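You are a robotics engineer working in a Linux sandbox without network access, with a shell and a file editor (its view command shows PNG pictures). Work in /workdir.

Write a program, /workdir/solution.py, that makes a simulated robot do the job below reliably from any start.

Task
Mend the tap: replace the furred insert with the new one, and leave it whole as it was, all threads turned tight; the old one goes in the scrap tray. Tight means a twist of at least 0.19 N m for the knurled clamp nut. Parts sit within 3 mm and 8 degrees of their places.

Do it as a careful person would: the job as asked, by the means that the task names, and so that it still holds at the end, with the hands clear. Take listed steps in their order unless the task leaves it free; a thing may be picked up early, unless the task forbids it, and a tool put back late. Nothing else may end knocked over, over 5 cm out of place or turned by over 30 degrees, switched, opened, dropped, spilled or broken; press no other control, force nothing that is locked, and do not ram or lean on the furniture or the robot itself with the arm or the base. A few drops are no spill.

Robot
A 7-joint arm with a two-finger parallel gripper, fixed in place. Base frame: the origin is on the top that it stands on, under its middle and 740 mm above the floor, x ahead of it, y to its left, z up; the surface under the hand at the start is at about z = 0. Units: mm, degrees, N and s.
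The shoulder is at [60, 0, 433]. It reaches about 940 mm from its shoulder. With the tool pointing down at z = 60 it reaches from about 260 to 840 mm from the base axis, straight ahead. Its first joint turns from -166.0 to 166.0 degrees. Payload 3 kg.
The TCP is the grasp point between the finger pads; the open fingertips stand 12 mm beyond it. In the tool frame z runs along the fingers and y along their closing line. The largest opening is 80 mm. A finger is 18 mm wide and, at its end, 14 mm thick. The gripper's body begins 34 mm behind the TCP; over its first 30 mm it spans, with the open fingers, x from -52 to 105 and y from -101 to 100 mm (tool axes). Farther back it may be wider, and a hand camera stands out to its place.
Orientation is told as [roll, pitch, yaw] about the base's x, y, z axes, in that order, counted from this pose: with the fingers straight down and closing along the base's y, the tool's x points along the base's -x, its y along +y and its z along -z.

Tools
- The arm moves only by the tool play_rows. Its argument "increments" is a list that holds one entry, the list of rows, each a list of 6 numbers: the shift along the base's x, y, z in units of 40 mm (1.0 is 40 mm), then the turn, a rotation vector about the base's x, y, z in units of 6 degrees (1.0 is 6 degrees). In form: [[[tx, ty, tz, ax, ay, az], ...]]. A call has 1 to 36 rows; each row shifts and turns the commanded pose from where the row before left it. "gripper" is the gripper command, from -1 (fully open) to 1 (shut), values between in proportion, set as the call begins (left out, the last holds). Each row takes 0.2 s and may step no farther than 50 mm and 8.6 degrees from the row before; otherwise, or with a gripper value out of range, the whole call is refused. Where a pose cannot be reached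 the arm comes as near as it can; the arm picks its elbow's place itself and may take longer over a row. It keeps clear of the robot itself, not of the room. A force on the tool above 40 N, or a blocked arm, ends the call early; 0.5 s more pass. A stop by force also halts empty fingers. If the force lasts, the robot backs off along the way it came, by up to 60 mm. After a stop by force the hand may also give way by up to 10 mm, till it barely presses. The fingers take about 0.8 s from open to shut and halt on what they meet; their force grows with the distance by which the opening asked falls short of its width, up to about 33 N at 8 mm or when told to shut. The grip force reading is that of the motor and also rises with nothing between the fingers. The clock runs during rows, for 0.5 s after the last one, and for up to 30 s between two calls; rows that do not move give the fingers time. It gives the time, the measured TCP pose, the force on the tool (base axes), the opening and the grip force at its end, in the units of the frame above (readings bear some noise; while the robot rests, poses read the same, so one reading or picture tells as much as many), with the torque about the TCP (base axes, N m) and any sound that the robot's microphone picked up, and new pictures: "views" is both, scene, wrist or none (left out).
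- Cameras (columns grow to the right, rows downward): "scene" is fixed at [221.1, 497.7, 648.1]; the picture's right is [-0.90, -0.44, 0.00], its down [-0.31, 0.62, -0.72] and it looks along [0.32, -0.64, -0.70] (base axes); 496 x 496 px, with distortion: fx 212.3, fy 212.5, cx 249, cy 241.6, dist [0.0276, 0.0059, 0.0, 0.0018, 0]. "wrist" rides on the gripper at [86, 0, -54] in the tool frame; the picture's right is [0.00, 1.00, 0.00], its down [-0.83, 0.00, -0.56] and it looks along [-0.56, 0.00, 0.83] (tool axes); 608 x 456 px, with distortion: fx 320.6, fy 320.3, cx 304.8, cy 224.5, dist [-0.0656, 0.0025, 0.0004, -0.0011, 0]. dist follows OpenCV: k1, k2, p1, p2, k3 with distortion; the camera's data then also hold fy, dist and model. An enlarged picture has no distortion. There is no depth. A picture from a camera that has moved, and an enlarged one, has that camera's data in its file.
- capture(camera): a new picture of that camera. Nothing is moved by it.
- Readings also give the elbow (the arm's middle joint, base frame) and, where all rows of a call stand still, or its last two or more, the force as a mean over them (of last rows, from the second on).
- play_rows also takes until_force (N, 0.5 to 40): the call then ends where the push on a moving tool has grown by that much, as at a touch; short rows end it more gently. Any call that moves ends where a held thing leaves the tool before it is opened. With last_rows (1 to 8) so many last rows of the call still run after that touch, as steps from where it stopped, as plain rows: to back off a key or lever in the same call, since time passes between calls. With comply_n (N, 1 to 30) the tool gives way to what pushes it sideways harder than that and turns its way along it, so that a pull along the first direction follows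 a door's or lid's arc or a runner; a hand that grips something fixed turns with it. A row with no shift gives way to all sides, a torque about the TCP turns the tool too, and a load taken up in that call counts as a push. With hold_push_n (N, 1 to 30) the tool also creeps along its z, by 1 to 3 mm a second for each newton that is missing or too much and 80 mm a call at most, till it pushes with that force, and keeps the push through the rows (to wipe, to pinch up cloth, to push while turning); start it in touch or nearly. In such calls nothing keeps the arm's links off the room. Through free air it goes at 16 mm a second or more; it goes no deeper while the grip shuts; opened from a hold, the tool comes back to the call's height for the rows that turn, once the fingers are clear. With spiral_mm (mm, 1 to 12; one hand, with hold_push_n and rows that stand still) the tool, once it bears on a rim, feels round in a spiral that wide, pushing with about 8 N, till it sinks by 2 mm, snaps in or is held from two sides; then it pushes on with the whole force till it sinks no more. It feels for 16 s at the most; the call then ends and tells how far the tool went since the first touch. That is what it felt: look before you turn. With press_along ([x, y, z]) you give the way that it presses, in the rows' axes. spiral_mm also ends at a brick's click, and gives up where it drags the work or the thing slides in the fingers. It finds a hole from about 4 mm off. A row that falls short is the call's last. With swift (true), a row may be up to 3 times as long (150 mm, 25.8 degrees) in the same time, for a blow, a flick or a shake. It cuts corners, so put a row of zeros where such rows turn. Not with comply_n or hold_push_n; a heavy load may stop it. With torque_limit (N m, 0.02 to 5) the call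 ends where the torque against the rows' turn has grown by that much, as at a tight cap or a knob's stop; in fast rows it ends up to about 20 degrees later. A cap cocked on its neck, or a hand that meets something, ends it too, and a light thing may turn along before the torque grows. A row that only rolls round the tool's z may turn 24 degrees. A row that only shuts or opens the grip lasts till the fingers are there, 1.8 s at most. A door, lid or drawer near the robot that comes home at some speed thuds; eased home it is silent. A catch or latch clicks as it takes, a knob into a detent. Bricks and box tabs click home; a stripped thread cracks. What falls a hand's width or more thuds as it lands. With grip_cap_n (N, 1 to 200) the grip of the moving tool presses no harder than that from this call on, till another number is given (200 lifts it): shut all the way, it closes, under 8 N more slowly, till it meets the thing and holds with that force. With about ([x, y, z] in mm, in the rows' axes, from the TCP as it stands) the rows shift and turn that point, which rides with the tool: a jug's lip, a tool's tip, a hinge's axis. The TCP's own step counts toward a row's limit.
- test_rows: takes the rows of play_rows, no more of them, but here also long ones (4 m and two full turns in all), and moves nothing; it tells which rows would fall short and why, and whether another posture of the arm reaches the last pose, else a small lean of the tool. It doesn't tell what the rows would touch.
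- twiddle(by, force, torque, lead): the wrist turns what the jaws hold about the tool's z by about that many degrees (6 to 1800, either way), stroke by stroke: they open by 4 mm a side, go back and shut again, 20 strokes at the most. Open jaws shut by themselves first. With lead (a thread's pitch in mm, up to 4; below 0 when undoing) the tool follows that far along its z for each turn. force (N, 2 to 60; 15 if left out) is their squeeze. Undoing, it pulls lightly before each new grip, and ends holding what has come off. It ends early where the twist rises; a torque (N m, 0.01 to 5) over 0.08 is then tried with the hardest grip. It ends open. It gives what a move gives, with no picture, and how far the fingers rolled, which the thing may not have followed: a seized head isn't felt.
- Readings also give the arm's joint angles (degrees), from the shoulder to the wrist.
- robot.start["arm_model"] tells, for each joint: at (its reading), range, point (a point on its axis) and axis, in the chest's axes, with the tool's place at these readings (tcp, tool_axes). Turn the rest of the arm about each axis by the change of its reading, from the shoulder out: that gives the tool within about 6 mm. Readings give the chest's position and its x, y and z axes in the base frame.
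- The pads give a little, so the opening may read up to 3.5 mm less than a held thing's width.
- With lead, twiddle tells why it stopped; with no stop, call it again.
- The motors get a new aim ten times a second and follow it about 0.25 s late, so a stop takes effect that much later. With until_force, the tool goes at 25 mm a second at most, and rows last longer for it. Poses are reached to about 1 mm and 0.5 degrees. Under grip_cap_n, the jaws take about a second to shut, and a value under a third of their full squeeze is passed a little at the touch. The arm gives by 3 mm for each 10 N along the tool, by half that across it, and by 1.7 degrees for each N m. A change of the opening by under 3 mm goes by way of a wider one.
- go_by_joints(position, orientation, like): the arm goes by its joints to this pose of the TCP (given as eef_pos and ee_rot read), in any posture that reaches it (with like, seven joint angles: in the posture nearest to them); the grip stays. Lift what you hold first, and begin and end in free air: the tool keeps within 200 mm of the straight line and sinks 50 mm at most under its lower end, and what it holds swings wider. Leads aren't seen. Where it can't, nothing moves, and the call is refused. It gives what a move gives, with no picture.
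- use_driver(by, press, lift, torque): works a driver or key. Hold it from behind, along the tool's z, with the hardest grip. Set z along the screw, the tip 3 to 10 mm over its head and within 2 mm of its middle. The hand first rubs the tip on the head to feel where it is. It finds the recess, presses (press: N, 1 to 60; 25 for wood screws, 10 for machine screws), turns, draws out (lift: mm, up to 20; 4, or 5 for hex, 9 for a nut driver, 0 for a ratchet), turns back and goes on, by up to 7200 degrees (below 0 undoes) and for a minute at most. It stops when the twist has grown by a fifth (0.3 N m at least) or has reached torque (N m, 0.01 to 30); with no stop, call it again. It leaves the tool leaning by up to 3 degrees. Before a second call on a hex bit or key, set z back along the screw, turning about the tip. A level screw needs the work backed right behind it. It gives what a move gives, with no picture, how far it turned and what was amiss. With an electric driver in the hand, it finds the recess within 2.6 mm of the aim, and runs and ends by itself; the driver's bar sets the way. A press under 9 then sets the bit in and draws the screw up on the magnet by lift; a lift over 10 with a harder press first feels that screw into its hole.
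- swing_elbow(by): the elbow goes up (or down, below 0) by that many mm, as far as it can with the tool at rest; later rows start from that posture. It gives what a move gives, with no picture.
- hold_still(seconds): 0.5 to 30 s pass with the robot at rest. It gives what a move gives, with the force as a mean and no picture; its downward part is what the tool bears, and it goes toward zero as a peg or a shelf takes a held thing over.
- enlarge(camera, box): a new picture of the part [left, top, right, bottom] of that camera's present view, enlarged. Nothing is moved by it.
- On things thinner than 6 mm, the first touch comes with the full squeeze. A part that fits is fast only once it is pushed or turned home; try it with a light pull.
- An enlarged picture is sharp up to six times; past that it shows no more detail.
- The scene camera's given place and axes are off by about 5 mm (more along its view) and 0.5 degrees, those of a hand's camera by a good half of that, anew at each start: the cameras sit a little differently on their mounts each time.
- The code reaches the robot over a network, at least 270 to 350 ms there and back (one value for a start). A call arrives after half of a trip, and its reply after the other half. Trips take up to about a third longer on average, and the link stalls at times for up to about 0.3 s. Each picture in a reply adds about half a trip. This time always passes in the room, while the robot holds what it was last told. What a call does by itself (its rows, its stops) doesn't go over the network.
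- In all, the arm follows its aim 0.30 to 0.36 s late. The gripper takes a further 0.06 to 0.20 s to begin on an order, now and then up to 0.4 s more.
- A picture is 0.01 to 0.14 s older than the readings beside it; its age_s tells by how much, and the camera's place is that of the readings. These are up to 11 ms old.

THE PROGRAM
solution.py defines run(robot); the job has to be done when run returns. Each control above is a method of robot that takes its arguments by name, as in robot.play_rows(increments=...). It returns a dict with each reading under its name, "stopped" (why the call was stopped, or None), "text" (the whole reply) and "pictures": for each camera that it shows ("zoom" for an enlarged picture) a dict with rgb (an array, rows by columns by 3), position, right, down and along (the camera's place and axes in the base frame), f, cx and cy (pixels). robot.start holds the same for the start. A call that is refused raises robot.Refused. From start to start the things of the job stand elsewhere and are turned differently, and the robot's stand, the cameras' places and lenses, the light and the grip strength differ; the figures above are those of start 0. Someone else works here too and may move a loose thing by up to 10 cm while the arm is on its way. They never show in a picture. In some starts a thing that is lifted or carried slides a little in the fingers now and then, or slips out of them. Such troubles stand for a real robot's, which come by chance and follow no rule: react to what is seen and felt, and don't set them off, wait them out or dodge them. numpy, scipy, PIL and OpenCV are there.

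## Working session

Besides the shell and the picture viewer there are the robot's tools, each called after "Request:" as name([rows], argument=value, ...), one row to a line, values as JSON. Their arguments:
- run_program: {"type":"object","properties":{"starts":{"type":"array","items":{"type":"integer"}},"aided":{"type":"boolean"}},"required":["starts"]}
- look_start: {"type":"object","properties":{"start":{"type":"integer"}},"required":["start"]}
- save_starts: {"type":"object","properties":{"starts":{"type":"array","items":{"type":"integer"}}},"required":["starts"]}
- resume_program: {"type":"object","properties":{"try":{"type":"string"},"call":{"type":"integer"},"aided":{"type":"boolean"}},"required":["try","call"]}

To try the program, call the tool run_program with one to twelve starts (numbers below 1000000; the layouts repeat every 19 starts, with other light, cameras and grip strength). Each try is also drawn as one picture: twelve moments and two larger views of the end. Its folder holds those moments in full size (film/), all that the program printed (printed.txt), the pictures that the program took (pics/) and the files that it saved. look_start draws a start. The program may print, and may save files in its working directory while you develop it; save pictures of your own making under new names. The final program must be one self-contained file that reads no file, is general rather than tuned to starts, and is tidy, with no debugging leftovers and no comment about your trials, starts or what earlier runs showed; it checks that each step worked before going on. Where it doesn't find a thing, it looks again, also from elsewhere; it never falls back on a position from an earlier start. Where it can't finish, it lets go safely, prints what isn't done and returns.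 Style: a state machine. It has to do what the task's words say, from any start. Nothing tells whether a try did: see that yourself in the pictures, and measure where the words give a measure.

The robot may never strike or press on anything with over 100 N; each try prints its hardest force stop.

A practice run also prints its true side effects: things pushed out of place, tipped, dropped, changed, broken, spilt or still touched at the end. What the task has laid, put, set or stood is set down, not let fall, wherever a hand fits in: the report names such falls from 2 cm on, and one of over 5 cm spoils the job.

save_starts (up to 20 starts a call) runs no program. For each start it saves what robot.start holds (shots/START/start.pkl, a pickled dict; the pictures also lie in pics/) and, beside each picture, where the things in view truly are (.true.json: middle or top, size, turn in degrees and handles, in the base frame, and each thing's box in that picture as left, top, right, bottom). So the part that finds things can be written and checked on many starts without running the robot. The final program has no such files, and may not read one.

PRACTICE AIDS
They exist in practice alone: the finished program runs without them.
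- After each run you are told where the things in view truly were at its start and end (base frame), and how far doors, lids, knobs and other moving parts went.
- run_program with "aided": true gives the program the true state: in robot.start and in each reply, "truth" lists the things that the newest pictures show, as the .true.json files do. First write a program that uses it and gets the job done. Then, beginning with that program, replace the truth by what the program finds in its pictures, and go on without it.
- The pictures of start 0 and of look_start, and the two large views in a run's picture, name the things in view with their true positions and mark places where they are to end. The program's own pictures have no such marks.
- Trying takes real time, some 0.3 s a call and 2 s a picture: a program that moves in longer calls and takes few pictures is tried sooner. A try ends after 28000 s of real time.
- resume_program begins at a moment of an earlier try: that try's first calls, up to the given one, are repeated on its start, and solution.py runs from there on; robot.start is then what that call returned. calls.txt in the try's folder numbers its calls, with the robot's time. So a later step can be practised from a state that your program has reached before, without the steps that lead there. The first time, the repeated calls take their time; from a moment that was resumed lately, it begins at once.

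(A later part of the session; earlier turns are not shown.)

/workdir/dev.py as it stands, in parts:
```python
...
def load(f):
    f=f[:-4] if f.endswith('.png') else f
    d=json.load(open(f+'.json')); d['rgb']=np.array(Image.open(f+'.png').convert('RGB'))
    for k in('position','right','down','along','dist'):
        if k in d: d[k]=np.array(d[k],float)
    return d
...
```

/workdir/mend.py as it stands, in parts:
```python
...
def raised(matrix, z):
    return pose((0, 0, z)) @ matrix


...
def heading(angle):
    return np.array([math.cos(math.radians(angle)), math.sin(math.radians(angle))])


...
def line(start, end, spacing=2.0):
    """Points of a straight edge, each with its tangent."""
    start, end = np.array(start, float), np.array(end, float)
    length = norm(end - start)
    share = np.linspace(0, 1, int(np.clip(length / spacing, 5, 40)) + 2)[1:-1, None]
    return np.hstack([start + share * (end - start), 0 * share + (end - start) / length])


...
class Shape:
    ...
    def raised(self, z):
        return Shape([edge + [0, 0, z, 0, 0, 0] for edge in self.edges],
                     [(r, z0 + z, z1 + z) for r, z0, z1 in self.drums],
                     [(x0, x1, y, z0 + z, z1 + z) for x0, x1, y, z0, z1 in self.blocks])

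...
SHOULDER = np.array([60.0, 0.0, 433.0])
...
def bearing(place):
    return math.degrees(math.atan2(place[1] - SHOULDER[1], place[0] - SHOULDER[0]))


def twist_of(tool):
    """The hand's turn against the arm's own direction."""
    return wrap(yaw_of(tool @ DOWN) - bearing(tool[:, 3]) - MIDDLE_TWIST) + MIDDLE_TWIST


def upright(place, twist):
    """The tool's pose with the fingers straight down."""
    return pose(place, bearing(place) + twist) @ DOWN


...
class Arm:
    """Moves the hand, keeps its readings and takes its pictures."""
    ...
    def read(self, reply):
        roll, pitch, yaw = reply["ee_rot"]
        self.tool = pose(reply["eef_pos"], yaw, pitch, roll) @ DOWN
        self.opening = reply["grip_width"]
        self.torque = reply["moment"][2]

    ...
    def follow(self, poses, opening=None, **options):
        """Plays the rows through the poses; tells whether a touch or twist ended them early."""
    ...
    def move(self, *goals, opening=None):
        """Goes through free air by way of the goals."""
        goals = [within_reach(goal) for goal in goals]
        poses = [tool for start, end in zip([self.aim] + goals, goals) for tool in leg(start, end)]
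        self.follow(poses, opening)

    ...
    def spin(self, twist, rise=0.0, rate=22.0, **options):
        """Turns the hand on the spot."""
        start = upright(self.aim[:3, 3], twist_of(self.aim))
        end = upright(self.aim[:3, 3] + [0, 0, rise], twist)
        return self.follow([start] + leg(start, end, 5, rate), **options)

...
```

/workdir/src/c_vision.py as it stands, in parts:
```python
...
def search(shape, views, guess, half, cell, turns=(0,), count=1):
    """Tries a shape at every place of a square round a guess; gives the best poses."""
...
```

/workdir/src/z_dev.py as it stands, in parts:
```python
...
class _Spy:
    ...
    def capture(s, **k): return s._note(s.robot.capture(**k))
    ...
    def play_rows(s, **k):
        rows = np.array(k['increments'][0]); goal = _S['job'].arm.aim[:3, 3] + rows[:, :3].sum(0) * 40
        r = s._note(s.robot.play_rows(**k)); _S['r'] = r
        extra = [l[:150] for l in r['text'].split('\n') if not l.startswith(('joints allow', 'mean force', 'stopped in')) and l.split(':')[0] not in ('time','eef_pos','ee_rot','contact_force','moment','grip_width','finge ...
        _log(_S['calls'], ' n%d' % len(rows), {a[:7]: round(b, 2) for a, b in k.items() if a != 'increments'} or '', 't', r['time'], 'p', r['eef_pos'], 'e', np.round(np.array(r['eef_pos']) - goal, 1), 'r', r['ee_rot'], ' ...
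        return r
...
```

```bash
cd /workdir && head -c 1500 runs/024_start44/calls.txt; echo; ls runs/024_start44 | grep -v -E 'png|json' ; grep -n -E '^==|!!|test|reach' runs/024_start44/log.txt | tail -50 | cut -c1-420
```

```text
1 1.5 s play_rows
2 4.1 s play_rows
3 4.6 s capture
4 7.5 s play_rows
5 7.8 s capture
6 10.6 s play_rows
7 10.9 s capture
8 13.6 s play_rows
9 13.9 s capture
10 20.6 s play_rows
11 22.1 s play_rows
12 22.4 s capture
13 25.1 s play_rows
14 25.5 s capture
15 28.2 s play_rows
16 28.6 s capture
17 31.3 s play_rows
18 31.6 s capture
19 35.9 s play_rows
20 37.3 s play_rows
21 37.7 s capture
22 40.4 s play_rows
23 40.7 s capture
24 43.5 s play_rows
25 43.8 s capture
26 46.6 s play_rows
27 47.0 s capture
28 53.8 s test_rows
29 58.4 s play_rows
30 58.8 s enlarge
31 59.8 s test_rows
32 62.0 s play_rows
33 64.0 s play_rows
34 66.7 s play_rows
35 68.9 s play_rows
36 71.4 s play_rows
37 72.3 s test_rows
38 76.6 s play_rows
39 81.7 s play_rows
40 83.3 s play_rows
41 85.0 s play_rows
42 85.3 s enlarge
43 86.5 s test_rows
44 90.3 s play_rows
45 90.7 s enlarge
46 91.3 s test_rows
47 93.6 s play_rows
48 95.7 s play_rows
49 98.3 s play_rows
50 100.8 s play_rows
51 103.7 s play_rows
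52 104.6 s test_rows
53 111.1 s play_rows
54 116.3 s play_rows
55 117.8 s play_rows
56 119.3 s play_rows
57 119.7 s enlarge
58 120.3 s test_rows
59 124.4 s play_rows
60 124.7 s enlarge
61 125.4 s test_rows
62 127.3 s play_rows
63 129.4 s play_rows
64 132.1 s play_rows
65 134.4 s play_rows
66 139.9 s play_rows
67 140.3 s test_rows
68 145.0 s play_rows
69 150.3 s play_rows
70 151.9 s play_rows
71 153.6 s play_rows
72 153.9 s enlarge
73 158.1 s play_rows
74 160.8 s play_rows
75 161.2 s enlarge
76 163.8 s play_rows
77 16
calls.txt
film
log.txt
pics
printed.txt
solution.py
211:== check new insert tries 0
215:== look cartridge tries 0
220:== grasp cartridge tries 0
226:== lift cartridge tries 0
228:== fit cartridge tries 0
235:== check cartridge tries 0
239:== look clamp nut tries 0
244:== grasp clamp nut tries 0
250:== lift clamp nut tries 0
252:== fit clamp nut tries 0
259:198  n10 {'hold_pu': 6, 'spiral_': 3} t 436.7 p [454.5, -422.6, 152.2] e [-0.5  0.1 -3.3] r [0.5, -0.3, 119.7] F [1.5, 2.5, -1.3] Mz 0.01 w 47.5 f 28.9 j7 -209.0  ['out of reach, approached as far as the arm can: row 10 (row 10: joint 1, 7 at its end (1 is at the shoulder); short by 0.0 mm and 0.0 degrees)', 'the tool went since the first touch: [-2.4, -0.5, -3.3]']
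260:!! Setback a pose was out of reach
261:== back_off clamp nut tries 1
262:== lift clamp nut tries 1
264:== fit clamp nut tries 1
269:203  n35 {'until_f': 5} t 454.1 p [454.5, -421.9, 156.8] e [ 1.  -0.3 14.8] r [0.9, 0.4, 119.8] F [0.4, 0.4, -2.4] Mz 0.01 w 47.5 f 29.1 j7 -208.6 STOP stopped in row 33: the force on the tool changed b ['out of reach, approached as far as the arm can: row 33 (row 33: joint 1, 7 at its end (1 is at the shoulder); short by 4.0 mm and 1.0 degrees)']
270:!! Setback stopped in row 33: the force on the tool changed by as much as was asked; the commanded pose now lies on the row's line, as far along as the tool got
271:== back_off clamp nut tries 2
272:== lift clamp nut tries 2
274:== fit clamp nut tries 2
282:== tighten clamp nut tries 2
293:221  n4  t 492.7 p [453.9, -421.5, 150.8] e [-0.2  0.9  0.1] r [0.3, 0.1, 119.3] F [-1.0, 0.0, -0.1] Mz -0.01 w 62.5 f 0.0 j7 -208.8  ['out of reach, approached as far as the arm can: row 4 (row 4: joint 1, 7 at its end (1 is at the shoulder); short by 1.0 mm and 5.0 degrees)']
294:!! Setback a pose was out of reach
295:== back_off clamp nut tries 3
297:== look clamp nut tries 3
298:== find_axis clamp nut tries 3
300:224  n3  t 499.4 p [455.6, -421.8, 216.5] e [1.4 0.9 1.5] r [0.4, 0.0, 124.1] F [-0.9, 0.6, -0.4] Mz -0.01 w 80.0 f 0.1 j7 -208.5  ['out of reach, approached as far as the arm can: row 3 (row 3: joint 1, 7 at its end (1 is at the shoulder); short by 0.0 mm and 7.0 degrees)']
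301:!! Setback a pose was out of reach
303:== back_off clamp nut tries 4
305:== look clamp nut tries 4
306:== find_axis clamp nut tries 4
308:227  n3  t 506.3 p [456.5, -421.6, 213.0] e [ 2.3  1.1 -2. ] r [0.1, 0.1, 124.1] F [-0.1, 0.7, 0.0] Mz -0.01 w 80.0 f 0.0 j7 -209.0  ['out of reach, approached as far as the arm can: row 2 (row 2: joint 1, 7 at its end (1 is at the shoulder); short by 1.0 mm and 5.0 degrees)']
309:!! Setback a pose was out of reach
311:== back_off clamp nut tries 5
313:== look clamp nut tries 5
314:== find_axis clamp nut tries 5
316:230  n3  t 513.1 p [453.3, -421.1, 216.3] e [-0.9  1.6  1.3] r [0.1, 0.1, 124.1] F [-0.1, 0.1, -0.7] Mz 0.0 w 80.0 f 0.2 j7 -208.9  ['out of reach, approached as far as the arm can: row 2 (row 2: joint 1, 7 at its end (1 is at the shoulder); short by 1.0 mm and 4.0 degrees)']
317:!! Setback a pose was out of reach
319:== back_off clamp nut tries 6
321:== look clamp nut tries 6
322:== find_axis clamp nut tries 6
324:233  n3  t 520.0 p [453.1, -422.5, 214.3] e [-1.1  0.2 -0.7] r [0.4, -0.3, 123.7] F [1.1, -0.3, 1.0] Mz 0.02 w 80.0 f 0.0 j7 -208.6  ['out of reach, approached as far as the arm can: row 2 (row 2: joint 1, 7 at its end (1 is at the shoulder); short by 2.0 mm and 5.0 degrees)']
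325:!! Setback a pose was out of reach
327:== back_off clamp nut tries 7
329:== look clamp nut tries 7
330:== find_axis clamp nut tries 7
332:236  n3  t 526.8 p [455.1, -421.0, 216.0] e [0.9 1.7 1. ] r [0.0, -0.1, 124.2] F [0.6, -0.2, -0.5] Mz -0.02 w 80.0 f 0.0 j7 -208.9  ['out of reach, approached as far as the arm can: row 2 (row 2: joint 1, 7 at its end (1 is at the shoulder); short by 2.0 mm and 4.0 degrees)']
333:!! Setback a pose was out of reach
335:== give_up clamp nut tries 8
336:== finish clamp nut tries 8
```

```bash
cd /workdir && ls runs/024_start45 | grep -v -E 'png|json'; ls -la runs/024_start45/log.txt; grep -n -m1 'scrap' runs/024_start45/log.txt; awk '/== scrap/{f=1} f{print; n++} n>45{exit}' runs/024_start45/log.txt | cut -c1-400
```

```text
calls.txt
film
log.txt
pics
printed.txt
solution.py
-rw-r--r-- 1 agent agent 9802596 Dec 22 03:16 runs/024_start45/log.txt
177:== scrap furred insert tries 0
== scrap furred insert tries 0
141  n19  t 316.2 p [240.9, 155.3, 92.9] e [ 0.5  1.2 -0.5] r [-0.1, -0.5, 179.8] F [-0.3, 0.2, -0.3] Mz -0.02 w 33.8 f 32.9 j7 -50.9  
142    pic 026_scrap_furred
    locate scrap tray guess (226.3 140.6 0.0 y44.6 t0.0) -> (226.6 143.1 0.0 y44.7 t0.0) [0.68, 0.36] TRUE [225.0, 143.0, 13.0] y-135.0 t0
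144  n4  t 320.1 p [238.2, 143.3, 73.8] e [0.2 0.3 0.4] r [-0.1, -0.4, 179.8] F [-0.8, 0.7, -0.9] Mz 0.01 w 33.8 f 33.0 j7 -46.4  
145  n5  t 322.1 p [238.7, 142.6, 61.0] e [ 0.7 -0.4  0.6] r [-0.1, -0.5, 179.8] F [0.6, 0.1, -0.5] Mz 0.02 w 33.8 f 32.7 j7 -44.9  
146  n16 {'until_f': 4} t 325.6 p [238.3, 142.9, 28.4] e [ 0.1  0.  10. ] r [-0.1, -0.5, 179.8] F [-0.1, 1.2, 0.3] Mz -0.01 w 33.8 f 33.1 j7 -42.2 STOP stopped in row 13: the force on the tool changed b 
147  n1 {'gripper': -0.15} t 327.7 p [238.3, 142.9, 28.4] e [0.1 0.  0. ] r [-0.1, -0.5, 179.8] F [-0.5, 0.0, 0.2] Mz 0.02 w 45.7 f 0.0 j7 -42.2  
== check furred insert tries 0
148  n3  t 329.3 p [245.4, 148.4, 92.7] e [ 0.4  0.1 -0.7] r [-0.1, -0.4, 179.8] F [0.4, 0.0, -0.3] Mz 0.02 w 45.7 f 0.1 j7 -51.8  
149    pic 027_check_furredz
    locate furred insert guess (238.1 142.9 4.0 y-45.2 t0.0) -> (238.7 143.2 4.0 y-45.1 t0.0) [0.93, 0.2] TRUE [239.0, 143.0, 18.0] y-45.0 t0
== look new insert tries 0
150    test would fall short: row 3, 4, 5, 6 (row 3: joint 5, 6 at its end (1 is at the shoulder); short by 32.0 mm and 16.0 degrees; another posture of the arm reaches the last pose
151    test would fall short: row 3, 4, 5, 6 (row 3: joint 5, 6 at its end (1 is at the shoulder); short by 35.0 mm and 9.0 degrees; another posture of the arm reaches the last pose)
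152    test would fall short: row 3, 4, 5, 6 (row 3: joint 5, 6 at its end (1 is at the shoulder); short by 35.0 mm and 0.0 degrees; another posture of the arm reaches the last pose)
153    test would fall short: row 3, 4, 5, 6 (row 3: joint 5, 6 at its end (1 is at the shoulder); short by 35.0 mm and 3.0 degrees; another posture of the arm reaches the last pose)
154    test would fall short: row 3, 4, 5, 6 (row 3: joint 5, 6 at its end (1 is at the shoulder); short by 37.0 mm and 14.0 degrees; another posture of the arm reaches the last pose
155    test would fall short: row 3, 4, 5, 6 (row 3: joint 5, 6 at its end (1 is at the shoulder); short by 35.0 mm and 4.0 degrees; another posture of the arm reaches the last pose)
156    test would fall short: row 3, 4, 5, 6 (row 3: joint 5, 6 at its end (1 is at the shoulder); short by 31.0 mm and 11.0 degrees; another posture of the arm reaches the last pose
157    test would fall short: row 3, 4, 5, 6 (row 3: joint 5, 6 at its end (1 is at the shoulder); short by 35.0 mm and 2.0 degrees; another posture of the arm reaches the last pose)
158    test would fall short: row 3, 4, 5, 6 (row 3: joint 5, 6 at its end (1 is at the shoulder); short by 35.0 mm and 11.0 degrees; another posture of the arm reaches the last pose
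159    test would fall short: row 3, 4, 5, 6 (row 3: joint 5, 6 at its end (1 is at the shoulder); short by 35.0 mm and 4.0 degrees; another posture of the arm reaches the last pose)
160    test would fall short: row 3, 4, 5, 6 (row 3: joint 5, 6 at its end (1 is at the shoulder); short by 35.0 mm and 3.0 degrees; another posture of the arm reaches the last pose)
161    test would fall short: row 3, 4, 5, 6 (row 3: joint 5, 6, 7 at its end (1 is at the shoulder); short by 40.0 mm and 24.0 degrees; another posture of the arm reaches the last p
!! Setback no pose for the hand is within reach
== back_off new insert tries 1
162  n14 {'until_f': 15} t 338.5 p [270.5, 168.4, 144.0] e [ 0.3 -0.1  0.6] r [-0.1, -0.5, 179.8] F [-0.4, -0.1, 0.6] Mz 0.02 w 45.7 f 0.1 j7 -92.5  
== look new insert tries 1
163    test would fall short: row 1, 2, 3, 4, 5, 6 (row 1: the arm would meet the robot's body; short by 75.0 mm and 0.0 degrees; another posture of the arm reaches the last pose)
164    test would fall short: row 1, 2, 3, 4, 5 (row 1: the arm would meet the robot's body; short by 75.0 mm and 0.0 degrees; another posture of the arm reaches the last pose)
165    test would fall short: row 1, 2, 3, 4, 5 (row 1: the arm would meet the robot's body; short by 75.0 mm and 0.0 degrees; another posture of the arm reaches the last pose)
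166    test would fall short: row 1, 2, 3, 4, 5 (row 1: the arm would meet the robot's body; short by 75.0 mm and 0.0 degrees; another posture of the arm reaches the last pose)
167    test would fall short: row 1, 2, 3, 4, 5 (row 1: the arm would meet the robot's body; short by 75.0 mm and 0.0 degrees; another posture of the arm reaches the last pose)
168    test would fall short: row 1, 2, 3, 4, 5 (row 1: the arm would meet the robot's body; short by 75.0 mm and 0.0 degrees; another posture of the arm reaches the last pose)
169    test would fall short: row 1, 2, 3, 4, 5 (row 1: the arm would meet the robot's body; short by 75.0 mm and 0.0 degrees; another posture of the arm reaches the last pose)
170    test would fall short: row 1, 2, 3, 4, 5 (row 1: the arm would meet the robot's body; short by 75.0 mm and 0.0 degrees; another posture of the arm reaches the last pose)
171    test would fall short: row 1, 2, 3, 4, 5 (row 1: the arm would meet the robot's body; short by 75.0 mm and 0.0 degrees; another posture of the arm reaches the last pose)
172    test would fall short: row 1, 2, 3, 4, 5 (row 1: the arm would meet the robot's body; short by 75.0 mm and 0.0 degrees; another posture of the arm reaches the last pose)
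173    test would fall short: row 1, 2, 3, 4, 5 (row 1: the arm would meet the robot's body; short by 75.0 mm and 0.0 degrees; another posture of the arm reaches the last pose)
174    test would fall short: row 1, 2, 3, 4, 5, 6 (row 1: the arm would meet the robot's body; short by 75.0 mm and 0.0 degrees; another posture of the arm reaches the last pose)
!! Setback no pose for the hand is within reach
== back_off new insert tries 2
175  n11 {'until_f': 15} t 344.2 p [272.1, 169.2, 148.8] e [ -9.8  -8.7 -44.6] r [-0.1, -0.5, 179.8] F [-0.2, -0.9, 0.4] Mz 0.03 w 45.7 f 0.0 j7 -98.5  ["out of reach, approached as far as the arm can: row 2 (row 2: the arm would meet the robot's body; short by 5.0 mm and 0.0 degrees)"]
!! Setback a pose was out of reach
== back_off new insert tries 3
```

```bash
cd /workdir && sed -n 252,260p runs/024_start44/log.txt | cut -c1-250; cat > solution.py <<'E'
import numpy as np, math
def show(tag, r):
    print(tag, 't', r['time'], 'p', r['eef_pos'], 'r', r['ee_rot'], 'j', r['joint angles'], 'elbow', r['elbow'], 'w', r['grip_width'], r['stopped'])
    extra=[l for l in r['text'].split('\n') if l.split(':')[0] not in ('time','eef_pos','ee_rot','contact_force','moment','grip_width','finger_force','joint angles','elbow','chest position','chest axes')]
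    print('    ', [e[:200] for e in extra])
def run(robot):
    r = robot.hold_still(seconds=0.5); show('start', r)
    for i in range(2):
        try:
            r = robot.swing_elbow(by=200); show('swing', r)
        except robot.Refused as e: print('refused', e)
    x, y, z = r['eef_pos']; b = math.degrees(math.atan2(y, x-60))
    out = np.array([math.cos(math.radians(b)), math.sin(math.radians(b)), 0])
    far = math.hypot(x-60, y) > 400
    row = [0,0,1,0,0,0] if far else [*(out[:2]*0.8), 0.8, 0,0,0]
    r = robot.play_rows(increments=[[row]*5]); show('up', r)
    try:
        r = robot.swing_elbow(by=200); show('swing', r)
    except robot.Refused as e: print('refused', e)
    tw = (r['ee_rot'][2]-b-45+180)%360-180+45
    try:
        r = robot.go_by_joints(position=r['eef_pos'], orientation=r['ee_rot'], like=[b, 10, 0, 110, 0, 60, -tw]); show('joints', r)
    except robot.Refused as e: print('refused', e)
    r = robot.play_rows(increments=[[[0]*6]]); show('rest', r)
E
```

```text
== fit clamp nut tries 0
193  n27  t 413.9 p [456.4, -423.8, 254.8] e [1.3 0.1 0. ] r [0.2, -0.3, 119.9] F [0.6, -0.6, -1.8] Mz -0.03 w 47.5 f 28.5 j7 -206.2  
194    pic 035_fit_nutz
    locate_held clamp nut guess (455.3 -422.3 198.0 y119.8 t0.4) -> (455.7 -423.3 198.9 y119.8 t0.4) [0.89, 0.88] TRUE [456.0, -423.0, 226.0] y0.0 t0
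195  n5  t 416.6 p [455.6, -422.5, 242.1] e [0.9 0.4 0.2] r [0.2, -0.2, 120.4] F [-0.4, 0.1, -2.0] Mz -0.01 w 47.5 f 29.3 j7 -207.1  
196  n35 {'until_f': 5} t 424.4 p [456.9, -422.2, 155.5] e [ 1.9  0.5 12.6] r [0.2, -0.2, 119.8] F [-0.1, -0.8, -1.9] Mz 0.0 w 47.5 f 28.9 j7 -208.9 STOP stopped in row 34: the force on the tool changed b 
197  n6 {'until_f': 10} t 426.1 p [456.9, -422.2, 155.5] e [ 1.9  0.5 12.6] r [0.2, -0.2, 119.8] F [-0.2, -0.3, -1.6] Mz 0.0 w 47.5 f 29.0 j7 -209.0 STOP stopped in row 4: the force on the tool changed by 
198  n10 {'hold_pu': 6, 'spiral_': 3} t 436.7 p [454.5, -422.6, 152.2] e [-0.5  0.1 -3.3] r [0.5, -0.3, 119.7] F [1.5, 2.5, -1.3] Mz 0.01 w 47.5 f 28.9 j7 -209.0  ['out of reach, approached as far as the arm can: row 10 (row 10: joint 1, 7 at its end
!! Setback a pose was out of reach
```

Request:
resume_program(try="024_start44", call=193)

```text
start 44: the program ran to its end; ended at 416 s after 7 calls; force stops 0; side effects: ut tap nut is still touched; picture: runs/025_start44/film.png
truly, at the start (base frame, mm): new insert middle [431.0, -175.0, 14.0], turned 51.0 degrees; tap shroud middle [454.0, -423.0, 121.0], turned 135.0 degrees; heat stop ring middle [454.0, -423.0, 160.0], turned 135.0 degrees; tap lever middle [428.0, -397.0, 176.0], turned 135.0 degrees; scrap tray top [214.0, -225.0, 4.0], turned 135.0 degrees; leaflet middle [85.0, -428.0, 133.0], turned 154.0 degrees
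truly, at the end (base frame, mm): new insert middle [455.0, -423.0, 102.0], turned -45.0 degrees; tap cartridge middle [455.0, -423.0, 146.0], turned 135.0 degrees; pressure ring middle [455.0, -423.0, 138.0], turned 135.0 degrees; tap shroud middle [668.0, -253.0, 33.0], turned 150.0 degrees; heat stop ring middle [592.0, -405.0, 4.0], turned -121.0 degrees; tap lever middle [517.0, -279.0, 11.0], turned 149.0 degrees; knurled clamp nut middle [457.0, -423.0, 428.0], turned 0.0 degrees; furred insert middle [212.0, -226.0, 18.0], turned 136.0 degrees; scrap tray top [214.0, -225.0, 4.0], turned 135.0 degrees
start t 407.3 p [456.5, -424.0, 254.9] r [0.1, 0.0, 119.9] j [-158.6, -61.0, 101.4, 115.4, 66.9, 68.5, -206.5] elbow [355.4, 27.8, 571.0] w 47.7 None
     ['mean force: [-0.28, -0.16, -1.99]']
swing t 408.9 p [455.9, -423.9, 254.5] r [0.2, -0.1, 120.3] j [-163.5, -46.6, 111.0, 116.8, 53.6, 57.2, -201.0] elbow [321.1, -5.2, 628.0] w 47.7 None
     ['out of reach, approached as far as the arm can: row 1']
swing t 410.2 p [455.9, -424.0, 254.5] r [0.2, -0.1, 120.3] j [-163.5, -46.6, 111.0, 116.8, 53.6, 57.3, -201.1] elbow [321.1, -5.2, 628.0] w 47.7 None
     ['out of reach, approached as far as the arm can: row 1']
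up t 412.2 p [457.1, -423.9, 455.6] r [0.2, -0.1, 120.3] j [-152.2, -36.9, 89.8, 106.5, 37.8, 77.0, -192.8] elbow [267.0, 14.1, 684.4] w 47.7 None
     ["joints allow a turn about the tool's z of: [320.0, -30.0]"]
swing t 414.1 p [457.0, -424.1, 455.8] r [0.1, -0.1, 120.3] j [-158.5, -14.9, 106.3, 108.4, 15.3, 68.2, -177.8] elbow [185.5, -32.9, 731.7] w 47.7 None
     ['out of reach, approached as far as the arm can: row 1']
refused it found no way there; nothing moved
rest t 415.8 p [457.1, -423.9, 455.6] r [0.2, -0.1, 120.3] j [-158.5, -14.9, 106.3, 108.4, 15.3, 68.2, -177.9] elbow [187.6, -36.7, 732.2] w 47.7 None
     ['mean force: [0.05, 0.4, -1.64]', "joints allow a turn about the tool's z of: [320.0, -30.0]"]
```

Request:
resume_program(try="024_start45", call=149)

```text
start 45: the program ran to its end; ended at 335 s after 7 calls; force stops 0; side effects: none; picture: runs/026_start45/film.png
truly, at the start (base frame, mm): new insert middle [343.0, 496.0, 14.0], turned -122.0 degrees; tap shroud middle [423.0, 383.0, 121.0], turned -135.0 degrees; heat stop ring middle [423.0, 383.0, 160.0], turned -135.0 degrees; tap lever middle [397.0, 357.0, 176.0], turned -135.0 degrees; scrap tray top [225.0, 143.0, 4.0], turned -135.0 degrees
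truly, at the end (base frame, mm): new insert middle [343.0, 496.0, 14.0], turned -122.0 degrees; tap cartridge middle [638.0, 374.0, 36.0], turned -150.0 degrees; pressure ring middle [639.0, 374.0, 28.0], turned -150.0 degrees; tap shroud middle [518.0, 523.0, 33.0], turned -120.0 degrees; heat stop ring middle [563.0, 433.0, 4.0], turned -60.0 degrees; tap lever middle [550.0, 280.0, 11.0], turned -30.0 degrees; knurled clamp nut middle [233.0, 313.0, 28.0], turned 150.0 degrees; furred insert middle [238.0, 143.0, 18.0], turned -45.0 degrees; scrap tray top [225.0, 143.0, 4.0], turned -135.0 degrees; scrap tray middle [225.0, 143.0, 13.0], turned -135.0 degrees; leaflet middle [454.0, -43.0, 133.0], turned -140.0 degrees
start t 323.4 p [245.1, 148.8, 93.2] r [0.0, -0.4, 179.8] j [-7.7, 26.0, 22.9, 160.8, -115.3, 10.7, -50.9] elbow [269.8, 3.5, 685.7] w 45.9 None
     ['mean force: [0.08, -0.06, 0.13]']
swing t 324.7 p [245.1, 148.8, 93.3] r [0.0, -0.4, 179.8] j [-7.7, 26.0, 22.9, 160.8, -115.3, 10.7, -50.9] elbow [269.8, 3.5, 685.7] w 45.9 None
     ['out of reach, approached as far as the arm can: row 1']
swing t 326.0 p [245.1, 148.8, 93.3] r [0.0, -0.4, 179.8] j [-7.7, 26.0, 22.9, 160.8, -115.3, 10.7, -50.9] elbow [269.8, 3.5, 685.7] w 45.9 None
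     ['out of reach, approached as far as the arm can: row 1']
up t 328.8 p [368.8, 247.8, 252.2] r [0.0, -0.4, 179.8] j [-24.2, -12.8, 66.9, 155.8, 23.3, 31.8, -157.8] elbow [57.7, 85.1, 745.7] w 45.9 None
     ["joints allow a turn about the tool's z of: [310.0, -60.0]"]
swing t 330.4 p [368.9, 248.1, 252.2] r [0.0, -0.4, 179.8] j [-12.3, -9.1, 53.7, 156.3, 15.3, 30.3, -152.0] elbow [72.9, 63.8, 754.5] w 45.9 None
     ['out of reach, approached as far as the arm can: row 1']
joints t 333.1 p [369.0, 248.2, 252.0] r [0.0, -0.2, 179.7] j [41.6, -5.7, -2.9, 156.7, -0.4, 29.1, -140.7] elbow [99.6, 29.8, 753.7] w 45.9 None
     []
rest t 334.4 p [369.0, 248.3, 252.1] r [0.0, -0.2, 179.7] j [41.6, -5.7, -2.9, 156.7, -0.4, 29.1, -140.7] elbow [99.6, 29.8, 753.7] w 45.9 None
     ['mean force: [-0.02, 0.09, 0.0]', "joints allow a turn about the tool's z of: [260.0, -70.0]"]
```

```bash
cd /workdir && cat > /tmp/probe.py <<'E'

class Spy:
    def __init__(s, r): s.r=r; s.start=r.start; s.last=r.start
    def play_rows(s, **k): s.last = s.r.play_rows(**k); return s.last
def run(robot):
    spy = Spy(robot); arm = Arm(spy)
    def show(tag):
        r = spy.last; b = bearing(r['eef_pos']); e = np.array(r['elbow'][:2])-SHOULDER[:2]
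        print(tag, 'tw %.0f b %.0f' % (twist_of(arm.tool), b), 'j', np.round(r['joint angles']).astype(int).tolist(), 'el r %.0f t %.0f' % (e@heading(b), e@heading(b+90)))
    def at(r, b, tw, z=330): return upright((*(SHOULDER[:2]+r*heading(b)), z), tw)
    show('start')
    for r in (580, 400):
        arm.move(at(r, 20, 45)); show('r%d' % r)
        for i in range(3):
            arm.spin(170); show('  spin')
            arm.spin(-70); show('  spin')
        arm.spin(170); show('  spin')
        arm.follow([arm.aim]*30); show('  rest')
        spy.last = robot.swing_elbow(by=200); show('  swing')
        arm.follow([arm.aim]*30); show('  rest')
    for tw in (170, 45, -70):
        arm.spin(tw); show('spin')
        for r in (620, 300, 620, 400):
            arm.move(at(r, 20, tw)); show('  go %d' % r)
    for b in (-40, 20, 70, 20):
        arm.move(at(450, b, 45)); show('  bear')
E
cat mend.py /tmp/probe.py > solution.py
```

```text
(no output)
```

Request:
resume_program(try="024_start45", call=2)

```text
start 45: the program crashed; ended at 3 s after 0 calls; force stops 0; side effects: none; picture: runs/027_start45/film.png
truly, at the start (base frame, mm): new insert middle [343.0, 496.0, 14.0], turned -122.0 degrees; tap shroud middle [423.0, 383.0, 121.0], turned -135.0 degrees; heat stop ring middle [423.0, 383.0, 160.0], turned -135.0 degrees; tap lever middle [397.0, 357.0, 176.0], turned -135.0 degrees; scrap tray top [225.0, 143.0, 4.0], turned -135.0 degrees
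truly, at the end (base frame, mm): new insert middle [343.0, 496.0, 14.0], turned -122.0 degrees; tap shroud middle [423.0, 383.0, 121.0], turned -135.0 degrees; heat stop ring middle [423.0, 383.0, 160.0], turned -135.0 degrees; tap lever middle [397.0, 357.0, 176.0], turned -135.0 degrees; scrap tray top [225.0, 143.0, 4.0], turned -135.0 degrees
Traceback (most recent call last):
  File "solution.py", line 1295, in run
    spy = Spy(robot); arm = Arm(spy)
                            ~~~^^^^^
  File "solution.py", line 616, in __init__
    self.camera = Camera(robot.start["pictures"]["wrist"], self.tool)
                         ~~~~~~~~~~~~~~~~~~~~~~~^^^^^^^^^
KeyError: 'wrist'
```

```bash
cd /workdir && sed -i 's/spy = Spy(robot); arm = Arm(spy)/spy = Spy(robot); spy.start = dict(robot.start, pictures=robot.capture(camera="wrist")["pictures"]); arm = Arm(spy)/' /tmp/probe.py && cat mend.py /tmp/probe.py > solution.py
```

```text
(no output)
```

Request:
resume_program(try="024_start45", call=2)

```text
start 45: the program crashed; ended at 139 s after 39 calls; force stops 1, the hardest at 40 N; side effects: none; picture: runs/028_start45/film.png
truly, at the start (base frame, mm): new insert middle [343.0, 496.0, 14.0], turned -122.0 degrees; tap shroud middle [423.0, 383.0, 121.0], turned -135.0 degrees; heat stop ring middle [423.0, 383.0, 160.0], turned -135.0 degrees; tap lever middle [397.0, 357.0, 176.0], turned -135.0 degrees; scrap tray top [225.0, 143.0, 4.0], turned -135.0 degrees
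truly, at the end (base frame, mm): new insert middle [343.0, 496.0, 14.0], turned -122.0 degrees; tap shroud middle [423.0, 383.0, 121.0], turned -135.0 degrees; tap lever middle [397.0, 357.0, 176.0], turned -135.0 degrees; scrap tray top [225.0, 143.0, 4.0], turned -135.0 degrees; leaflet middle [454.0, -43.0, 133.0], turned -140.0 degrees
tw 45 b 20 j [27, -17, -8, 153, -3, 43, -43] el r -14 t -12
  spin tw 170 b 20 j [44, -18, -25, 153, -11, 44, -162] el r -10 t -44
  spin tw -70 b 20 j [11, -17, 9, 153, 4, 43, 68] el r -13 t 14
  spin tw 170 b 20 j [45, -18, -26, 153, -11, 44, -162] el r -11 t -46
  spin tw -70 b 20 j [10, -17, 10, 153, 4, 44, 67] el r -8 t 18
  spin tw 170 b 20 j [44, -18, -24, 153, -11, 44, -162] el r -7 t -42
  spin tw -70 b 20 j [11, -17, 9, 153, 4, 43, 67] el r -11 t 14
  spin tw 171 b 20 j [45, -18, -26, 153, -11, 44, -162] el r -9 t -46
  rest tw 170 b 20 j [45, -18, -26, 153, -11, 44, -162] el r -9 t -46
  swing tw 170 b 20 j [45, -18, -26, 153, -11, 44, -162] el r -9 t -46
  rest tw 170 b 20 j [45, -18, -26, 153, -11, 44, -162] el r -9 t -46
spin tw 170 b 20 j [45, -18, -26, 153, -11, 44, -162] el r -9 t -46
  go 620 tw 170 b 20 j [43, 20, -25, 109, 10, 53, -177] el r 180 t 40
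  go 300 tw 170 b 20 j [39, -40, -23, 169, -19, 50, -156] el r -123 t -77
  go 620 tw 170 b 20 j [45, 21, -27, 109, 12, 53, -178] el r 181 t 41
  go 400 tw 170 b 20 j [48, -19, -29, 153, -13, 44, -161] el r -12 t -50
spin tw 45 b 20 j [29, -17, -9, 153, -4, 43, -42] el r -11 t -15
  go 620 tw 45 b 20 j [28, 19, -8, 109, 4, 52, -48] el r 180 t 11
  go 300 tw 45 b 20 j [27, -38, -9, 170, -7, 48, -40] el r -128 t -29
  go 620 tw 45 b 20 j [28, 19, -9, 109, 4, 52, -48] el r 179 t 16
  go 400 tw 45 b 20 j [30, -17, -11, 153, -4, 43, -42] el r -9 t -16
spin tw -70 b 20 j [13, -17, 7, 153, 2, 43, 68] el r -8 t 12
  go 620 tw -70 b 20 j [13, 19, 7, 109, -3, 52, 72] el r 178 t -13
  go 300 tw -70 b 20 j [16, -37, 5, 170, 4, 48, 67] el r -126 t 16
  go 620 tw -70 b 20 j [14, 19, 6, 109, -3, 52, 72] el r 180 t -8
  go 400 tw -70 b 20 j [14, -17, 7, 153, 3, 44, 68] el r -12 t 11
Traceback (most recent call last):
  File "solution.py", line 1315, in run
    arm.move(at(450, b, 45)); show('  bear')
    ~~~~~~~~^^^^^^^^^^^^^^^^
  File "solution.py", line 670, in move
    self.follow(poses, opening)
    ~~~~~~~~~~~^^^^^^^^^^^^^^^^
  File "solution.py", line 663, in follow
    raise Setback(stopped or "a pose was out of reach")
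<run_path>.Setback: stopped in row 14: the force on the tool passed its limit at 40 N (the readings are from after the stop); the commanded pose is now the measured one
```

View /workdir/runs/028_start45/film.png

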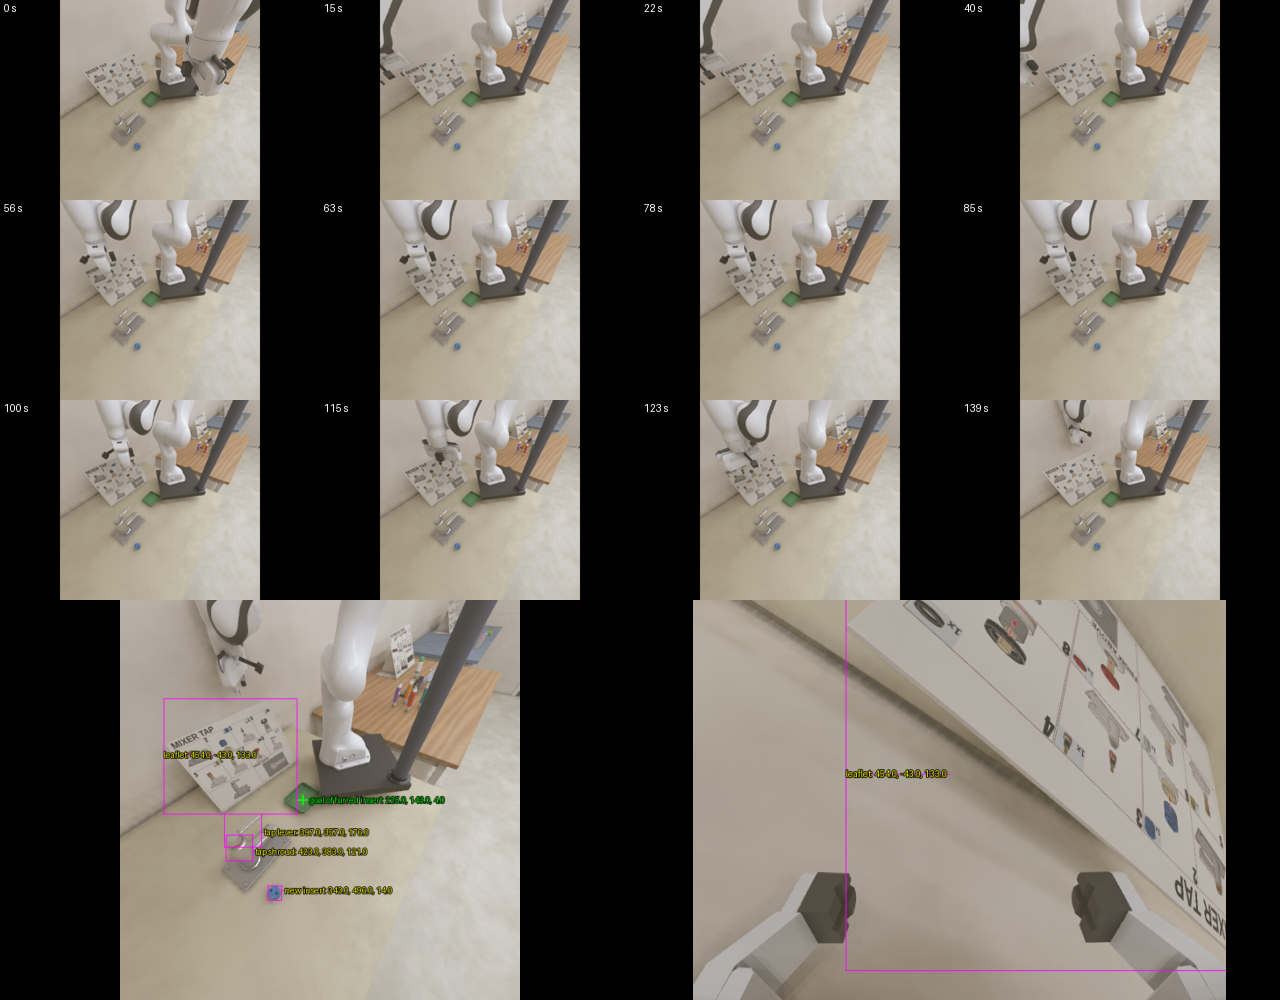

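```bash
cd /workdir && head -8 runs/028_start45/printed.txt; ls runs/028_start45 runs/028_start45/film; tail -3 runs/028_start45/calls.txt
```

```text
start tw -90 b 90 j [64, -28, 24, 142, 12, 65, 80] el r -60 t 68
r580 tw 45 b 20 j [42, 13, -23, 118, 7, 50, -50] el r 146 t 28
  spin tw 170 b 20 j [27, 12, -8, 118, 2, 49, -172] el r 146 t 6
  spin tw -70 b 20 j [53, 15, -34, 118, 11, 50, 63] el r 148 t 40
  spin tw 170 b 20 j [29, 12, -10, 118, 3, 49, -172] el r 145 t 9
  spin tw -70 b 20 j [54, 15, -35, 118, 11, 50, 62] el r 149 t 42
  spin tw 170 b 20 j [30, 12, -10, 118, 3, 50, -172] el r 148 t 11
  spin tw -70 b 20 j [54, 15, -35, 118, 11, 50, 62] el r 145 t 43
runs/028_start45:
calls.txt
film
film.png
pics
printed.txt
solution.py

runs/028_start45/film:
00_0s.png
01_15s.png
02_22s.png
03_40s.png
04_56s.png
05_63s.png
06_78s.png
07_85s.png
08_100s.png
09_115s.png
10_123s.png
11_139s.png
39 132.2 s play_rows
40 134.8 s play_rows
41 138.4 s play_rows
```

```bash
cd /workdir && python3 - <<'E'
import json,glob,math,re
import numpy as np
for s in range(19):
    T={}
    for f in glob.glob(f'shots/{s}/**/*.true.json',recursive=True):
        d=json.load(open(f)); d=d if isinstance(d,list) else d.get('things',d)
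        for t in d: T[t['name']]=t
    def c(n):
        t=T.get(n); return None if not t else np.array(t.get('centre',t.get('top')))[:2]
    out=[]
    for n in ('tap shroud','new insert','scrap tray','leaflet'):
        p=c(n)
        out.append('%s r%4.0f b%4.0f'%(n[:8],math.hypot(p[0]-60,p[1]),math.degrees(math.atan2(p[1],p[0]-60))) if p is not None else n[:8]+' ---       ')
    print(s,' | '.join(out), T.get('tap shroud',{}).get('yaw'))
E
python3 - <<'E'
import re,math
for s in (44,45,49,39,42,46):
    print('start',s); line=[]
    st='';last=None
    for l in open(f'/workdir/runs/024_start{s}/log.txt'):
        if l.startswith('=='): 
            st=l.split()[1]
            if st=='give_up': break
            if st in('look',) and last: line.append('%s:%+.0f'%(l.split()[2][:5],last))
        m=re.search(r' p \[(.*?)\].* r \[(.*?)\].* j7 (\S+)',l)
        if m:
            p=[float(x) for x in m[1].split(',')]; r=[float(x) for x in m[2].split(',')]
            b=math.degrees(math.atan2(p[1],p[0]-60)); tw=(r[2]-b-45+180)%360-180+45
            last=float(m[3])+tw
    print('  ',' '.join(line))
E
```

```text
0 tap shro r 445 b  35 | new inse r 698 b  40 | scrap tr r 691 b  23 | leaflet r 722 b  54 45.0
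1 tap shro r 590 b -57 | new inse r 468 b -37 | scrap tr r 307 b -36 | leaflet ---        135.0
2 tap shro r 516 b  -9 | new inse r 286 b  16 | scrap tr r 227 b -28 | leaflet ---        180.0
3 tap shro r 438 b  48 | new inse r 723 b  35 | scrap tr r 749 b  49 | leaflet ---        45.0
4 tap shro r 582 b -52 | new inse r 293 b -22 | scrap tr r 440 b -35 | leaflet ---        135.0
5 tap shro r 542 b  81 | new inse r 600 b  89 | scrap tr r 825 b  70 | leaflet ---        45.0
6 tap shro r 578 b -47 | new inse r 410 b -25 | scrap tr r 273 b -56 | leaflet r 429 b -87 135.0
7 tap shro r 528 b  47 | new inse r 571 b  60 | scrap tr r 218 b  41 | leaflet r 396 b  -6 -135.0
8 tap shro r 657 b  71 | new inse r 471 b  67 | scrap tr r 397 b  51 | leaflet ---        -90.0
9 tap shro r 454 b  60 | new inse r 694 b  41 | scrap tr r 762 b  56 | leaflet ---        45.0
10 tap shro r 600 b  17 | new inse r 522 b  30 | scrap tr r 383 b -10 | leaflet ---        -135.0
11 tap shro r 472 b  80 | new inse r 611 b  66 | scrap tr r 760 b  68 | leaflet ---        45.0
12 tap shro r 582 b -52 | new inse r 415 b -45 | scrap tr r 286 b -66 | leaflet r 397 b-105 135.0
13 tap shro r 631 b  79 | new inse r 404 b  84 | scrap tr r 344 b  64 | leaflet r 514 b  43 -90.0
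14 tap shro r 456 b  23 | new inse r 528 b   4 | scrap tr r 759 b  16 | leaflet ---        0.0
15 tap shro r 516 b  -9 | new inse r 345 b   3 | scrap tr r 227 b -28 | leaflet ---        -180.0
16 tap shro r 620 b -89 | new inse r 456 b -87 | scrap tr r 311 b -93 | leaflet r 498 b-120 90.0
17 tap shro r 578 b -47 | new inse r 572 b -35 | scrap tr r 373 b -31 | leaflet r 472 b -91 135.0
18 tap shro r 516 b  -9 | new inse r 278 b  26 | scrap tr r 227 b -28 | leaflet ---        180.0
start 44
   lever:+1 heat:+17 shrou:+19 clamp:+17 cartr:+33 furre:+18 new:-63 cartr:-43 clamp:-43 clamp:-41 clamp:-35 clamp:-36 clamp:-36 clamp:-36
start 45
   lever:+0 heat:-9 shrou:+3 clamp:-2 cartr:+44 furre:+21 new:+89 new:+49
start 49
   lever:+4 heat:+4 shrou:+30 clamp:+32 cartr:+52 furre:-59 new:-18 cartr:-41 cartr:+25 cartr:+15 cartr:+2 cartr:-7 cartr:-12 cartr:-13
start 39
   lever:+38 heat:+38 shrou:+60 clamp:+34 cartr:+28 furre:+28
start 42
   lever:-21 heat:-30 shrou:-31 clamp:-54 cartr:-23 furre:-25 new:-49 cartr:-32 clamp:-25 shrou:-27 heat:-25 lever:-33
start 46
   lever:-24 heat:-29 shrou:-30 clamp:-28 cartr:-37 furre:-14 new:-37 cartr:-27 clamp:-18 shrou:-18 heat:-16 lever:-26
```

```bash
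cd /workdir && cat > /tmp/probe.py <<'E'

class Spy:
    def __init__(s, r): s.r=r; s.start=r.start; s.last=r.start
    def play_rows(s, **k): s.last = s.r.play_rows(**k); return s.last
def run(robot):
    spy = Spy(robot); spy.start = dict(robot.start, pictures=robot.capture(camera="wrist")["pictures"]); arm = Arm(spy)
    def show(tag):
        r = spy.last; b = bearing(r['eef_pos']); e = np.array(r['elbow'][:2])-SHOULDER[:2]
        print(tag, 't', r['time'], r['eef_pos'], 'tw %.0f b %.0f' % (twist_of(arm.tool), b), 'j', np.round(r['joint angles']).astype(int).tolist(), 'el r %.0f t %.0f z %.0f' % (e@heading(b), e@heading(b+90), r['elbow'][2]))
    def gbj(like):
        r = spy.last
        try:
            spy.last = robot.go_by_joints(position=r['eef_pos'], orientation=r['ee_rot'], like=[float(x) for x in like]); arm.read(spy.last); arm.aim = arm.tool; show('joints'); return True
        except robot.Refused as e: print('refused', e, np.round(like))
    show('start')
    x, y = arm.aim[:2, 3]; b = bearing((x, y))
    arm.move(raised(arm.aim, 80)); show('up')
    arm.spin(45); show('spin')
    j = np.array(spy.last['joint angles'])
    neat = np.array([b, 0, 0, j[3], 0, 50, -45])
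    if not gbj(neat):
        for share in (0.33, 0.5, 1):
            j = np.array(spy.last['joint angles'])
            gbj(j + share * (neat - j))
    arm.follow([arm.aim]); show('rest')
E
cat mend.py /tmp/probe.py > solution.py
```

```text
(no output)
```

Request:
resume_program(try="024_start44", call=193)

```text
start 44: the program ran to its end; ended at 417 s after 5 calls; force stops 0; side effects: ut tap nut is still touched; picture: runs/029_start44/film.png
truly, at the start (base frame, mm): new insert middle [431.0, -175.0, 14.0], turned 51.0 degrees; tap shroud middle [454.0, -423.0, 121.0], turned 135.0 degrees; heat stop ring middle [454.0, -423.0, 160.0], turned 135.0 degrees; tap lever middle [428.0, -397.0, 176.0], turned 135.0 degrees; scrap tray top [214.0, -225.0, 4.0], turned 135.0 degrees; leaflet middle [85.0, -428.0, 133.0], turned 154.0 degrees
truly, at the end (base frame, mm): new insert middle [455.0, -423.0, 102.0], turned -45.0 degrees; tap cartridge middle [455.0, -423.0, 146.0], turned 135.0 degrees; pressure ring middle [455.0, -423.0, 138.0], turned 135.0 degrees; tap shroud middle [668.0, -253.0, 33.0], turned 150.0 degrees; heat stop ring middle [592.0, -405.0, 4.0], turned -121.0 degrees; tap lever middle [517.0, -279.0, 11.0], turned 149.0 degrees; knurled clamp nut middle [457.0, -424.0, 307.0], turned -121.0 degrees; furred insert middle [212.0, -226.0, 18.0], turned 136.0 degrees; scrap tray top [214.0, -225.0, 4.0], turned 135.0 degrees; leaflet middle [85.0, -428.0, 133.0], turned 154.0 degrees
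start t 406.0 [456.5, -423.9, 255.0] tw 167 b -47 j [-159, -61, 101, 115, 67, 68, -206] el r 181 t 235 z 571
up t 408.1 [456.4, -422.4, 334.9] tw 167 b -47 j [-155, -57, 93, 114, 60, 75, -204] el r 158 t 229 z 602
spin t 410.9 [456.0, -424.1, 334.8] tw 46 b -47 j [-156, -71, 86, 112, 71, 86, -87] el r 175 t 253 z 543
joints t 415.4 [456.3, -424.1, 334.3] tw 46 b -47 j [-48, 12, 2, 118, 0, 50, -46] el r 147 t -3 z 727
rest t 416.7 [456.2, -424.3, 334.5] tw 46 b -47 j [-48, 12, 2, 118, 0, 50, -46] el r 147 t -3 z 727
```

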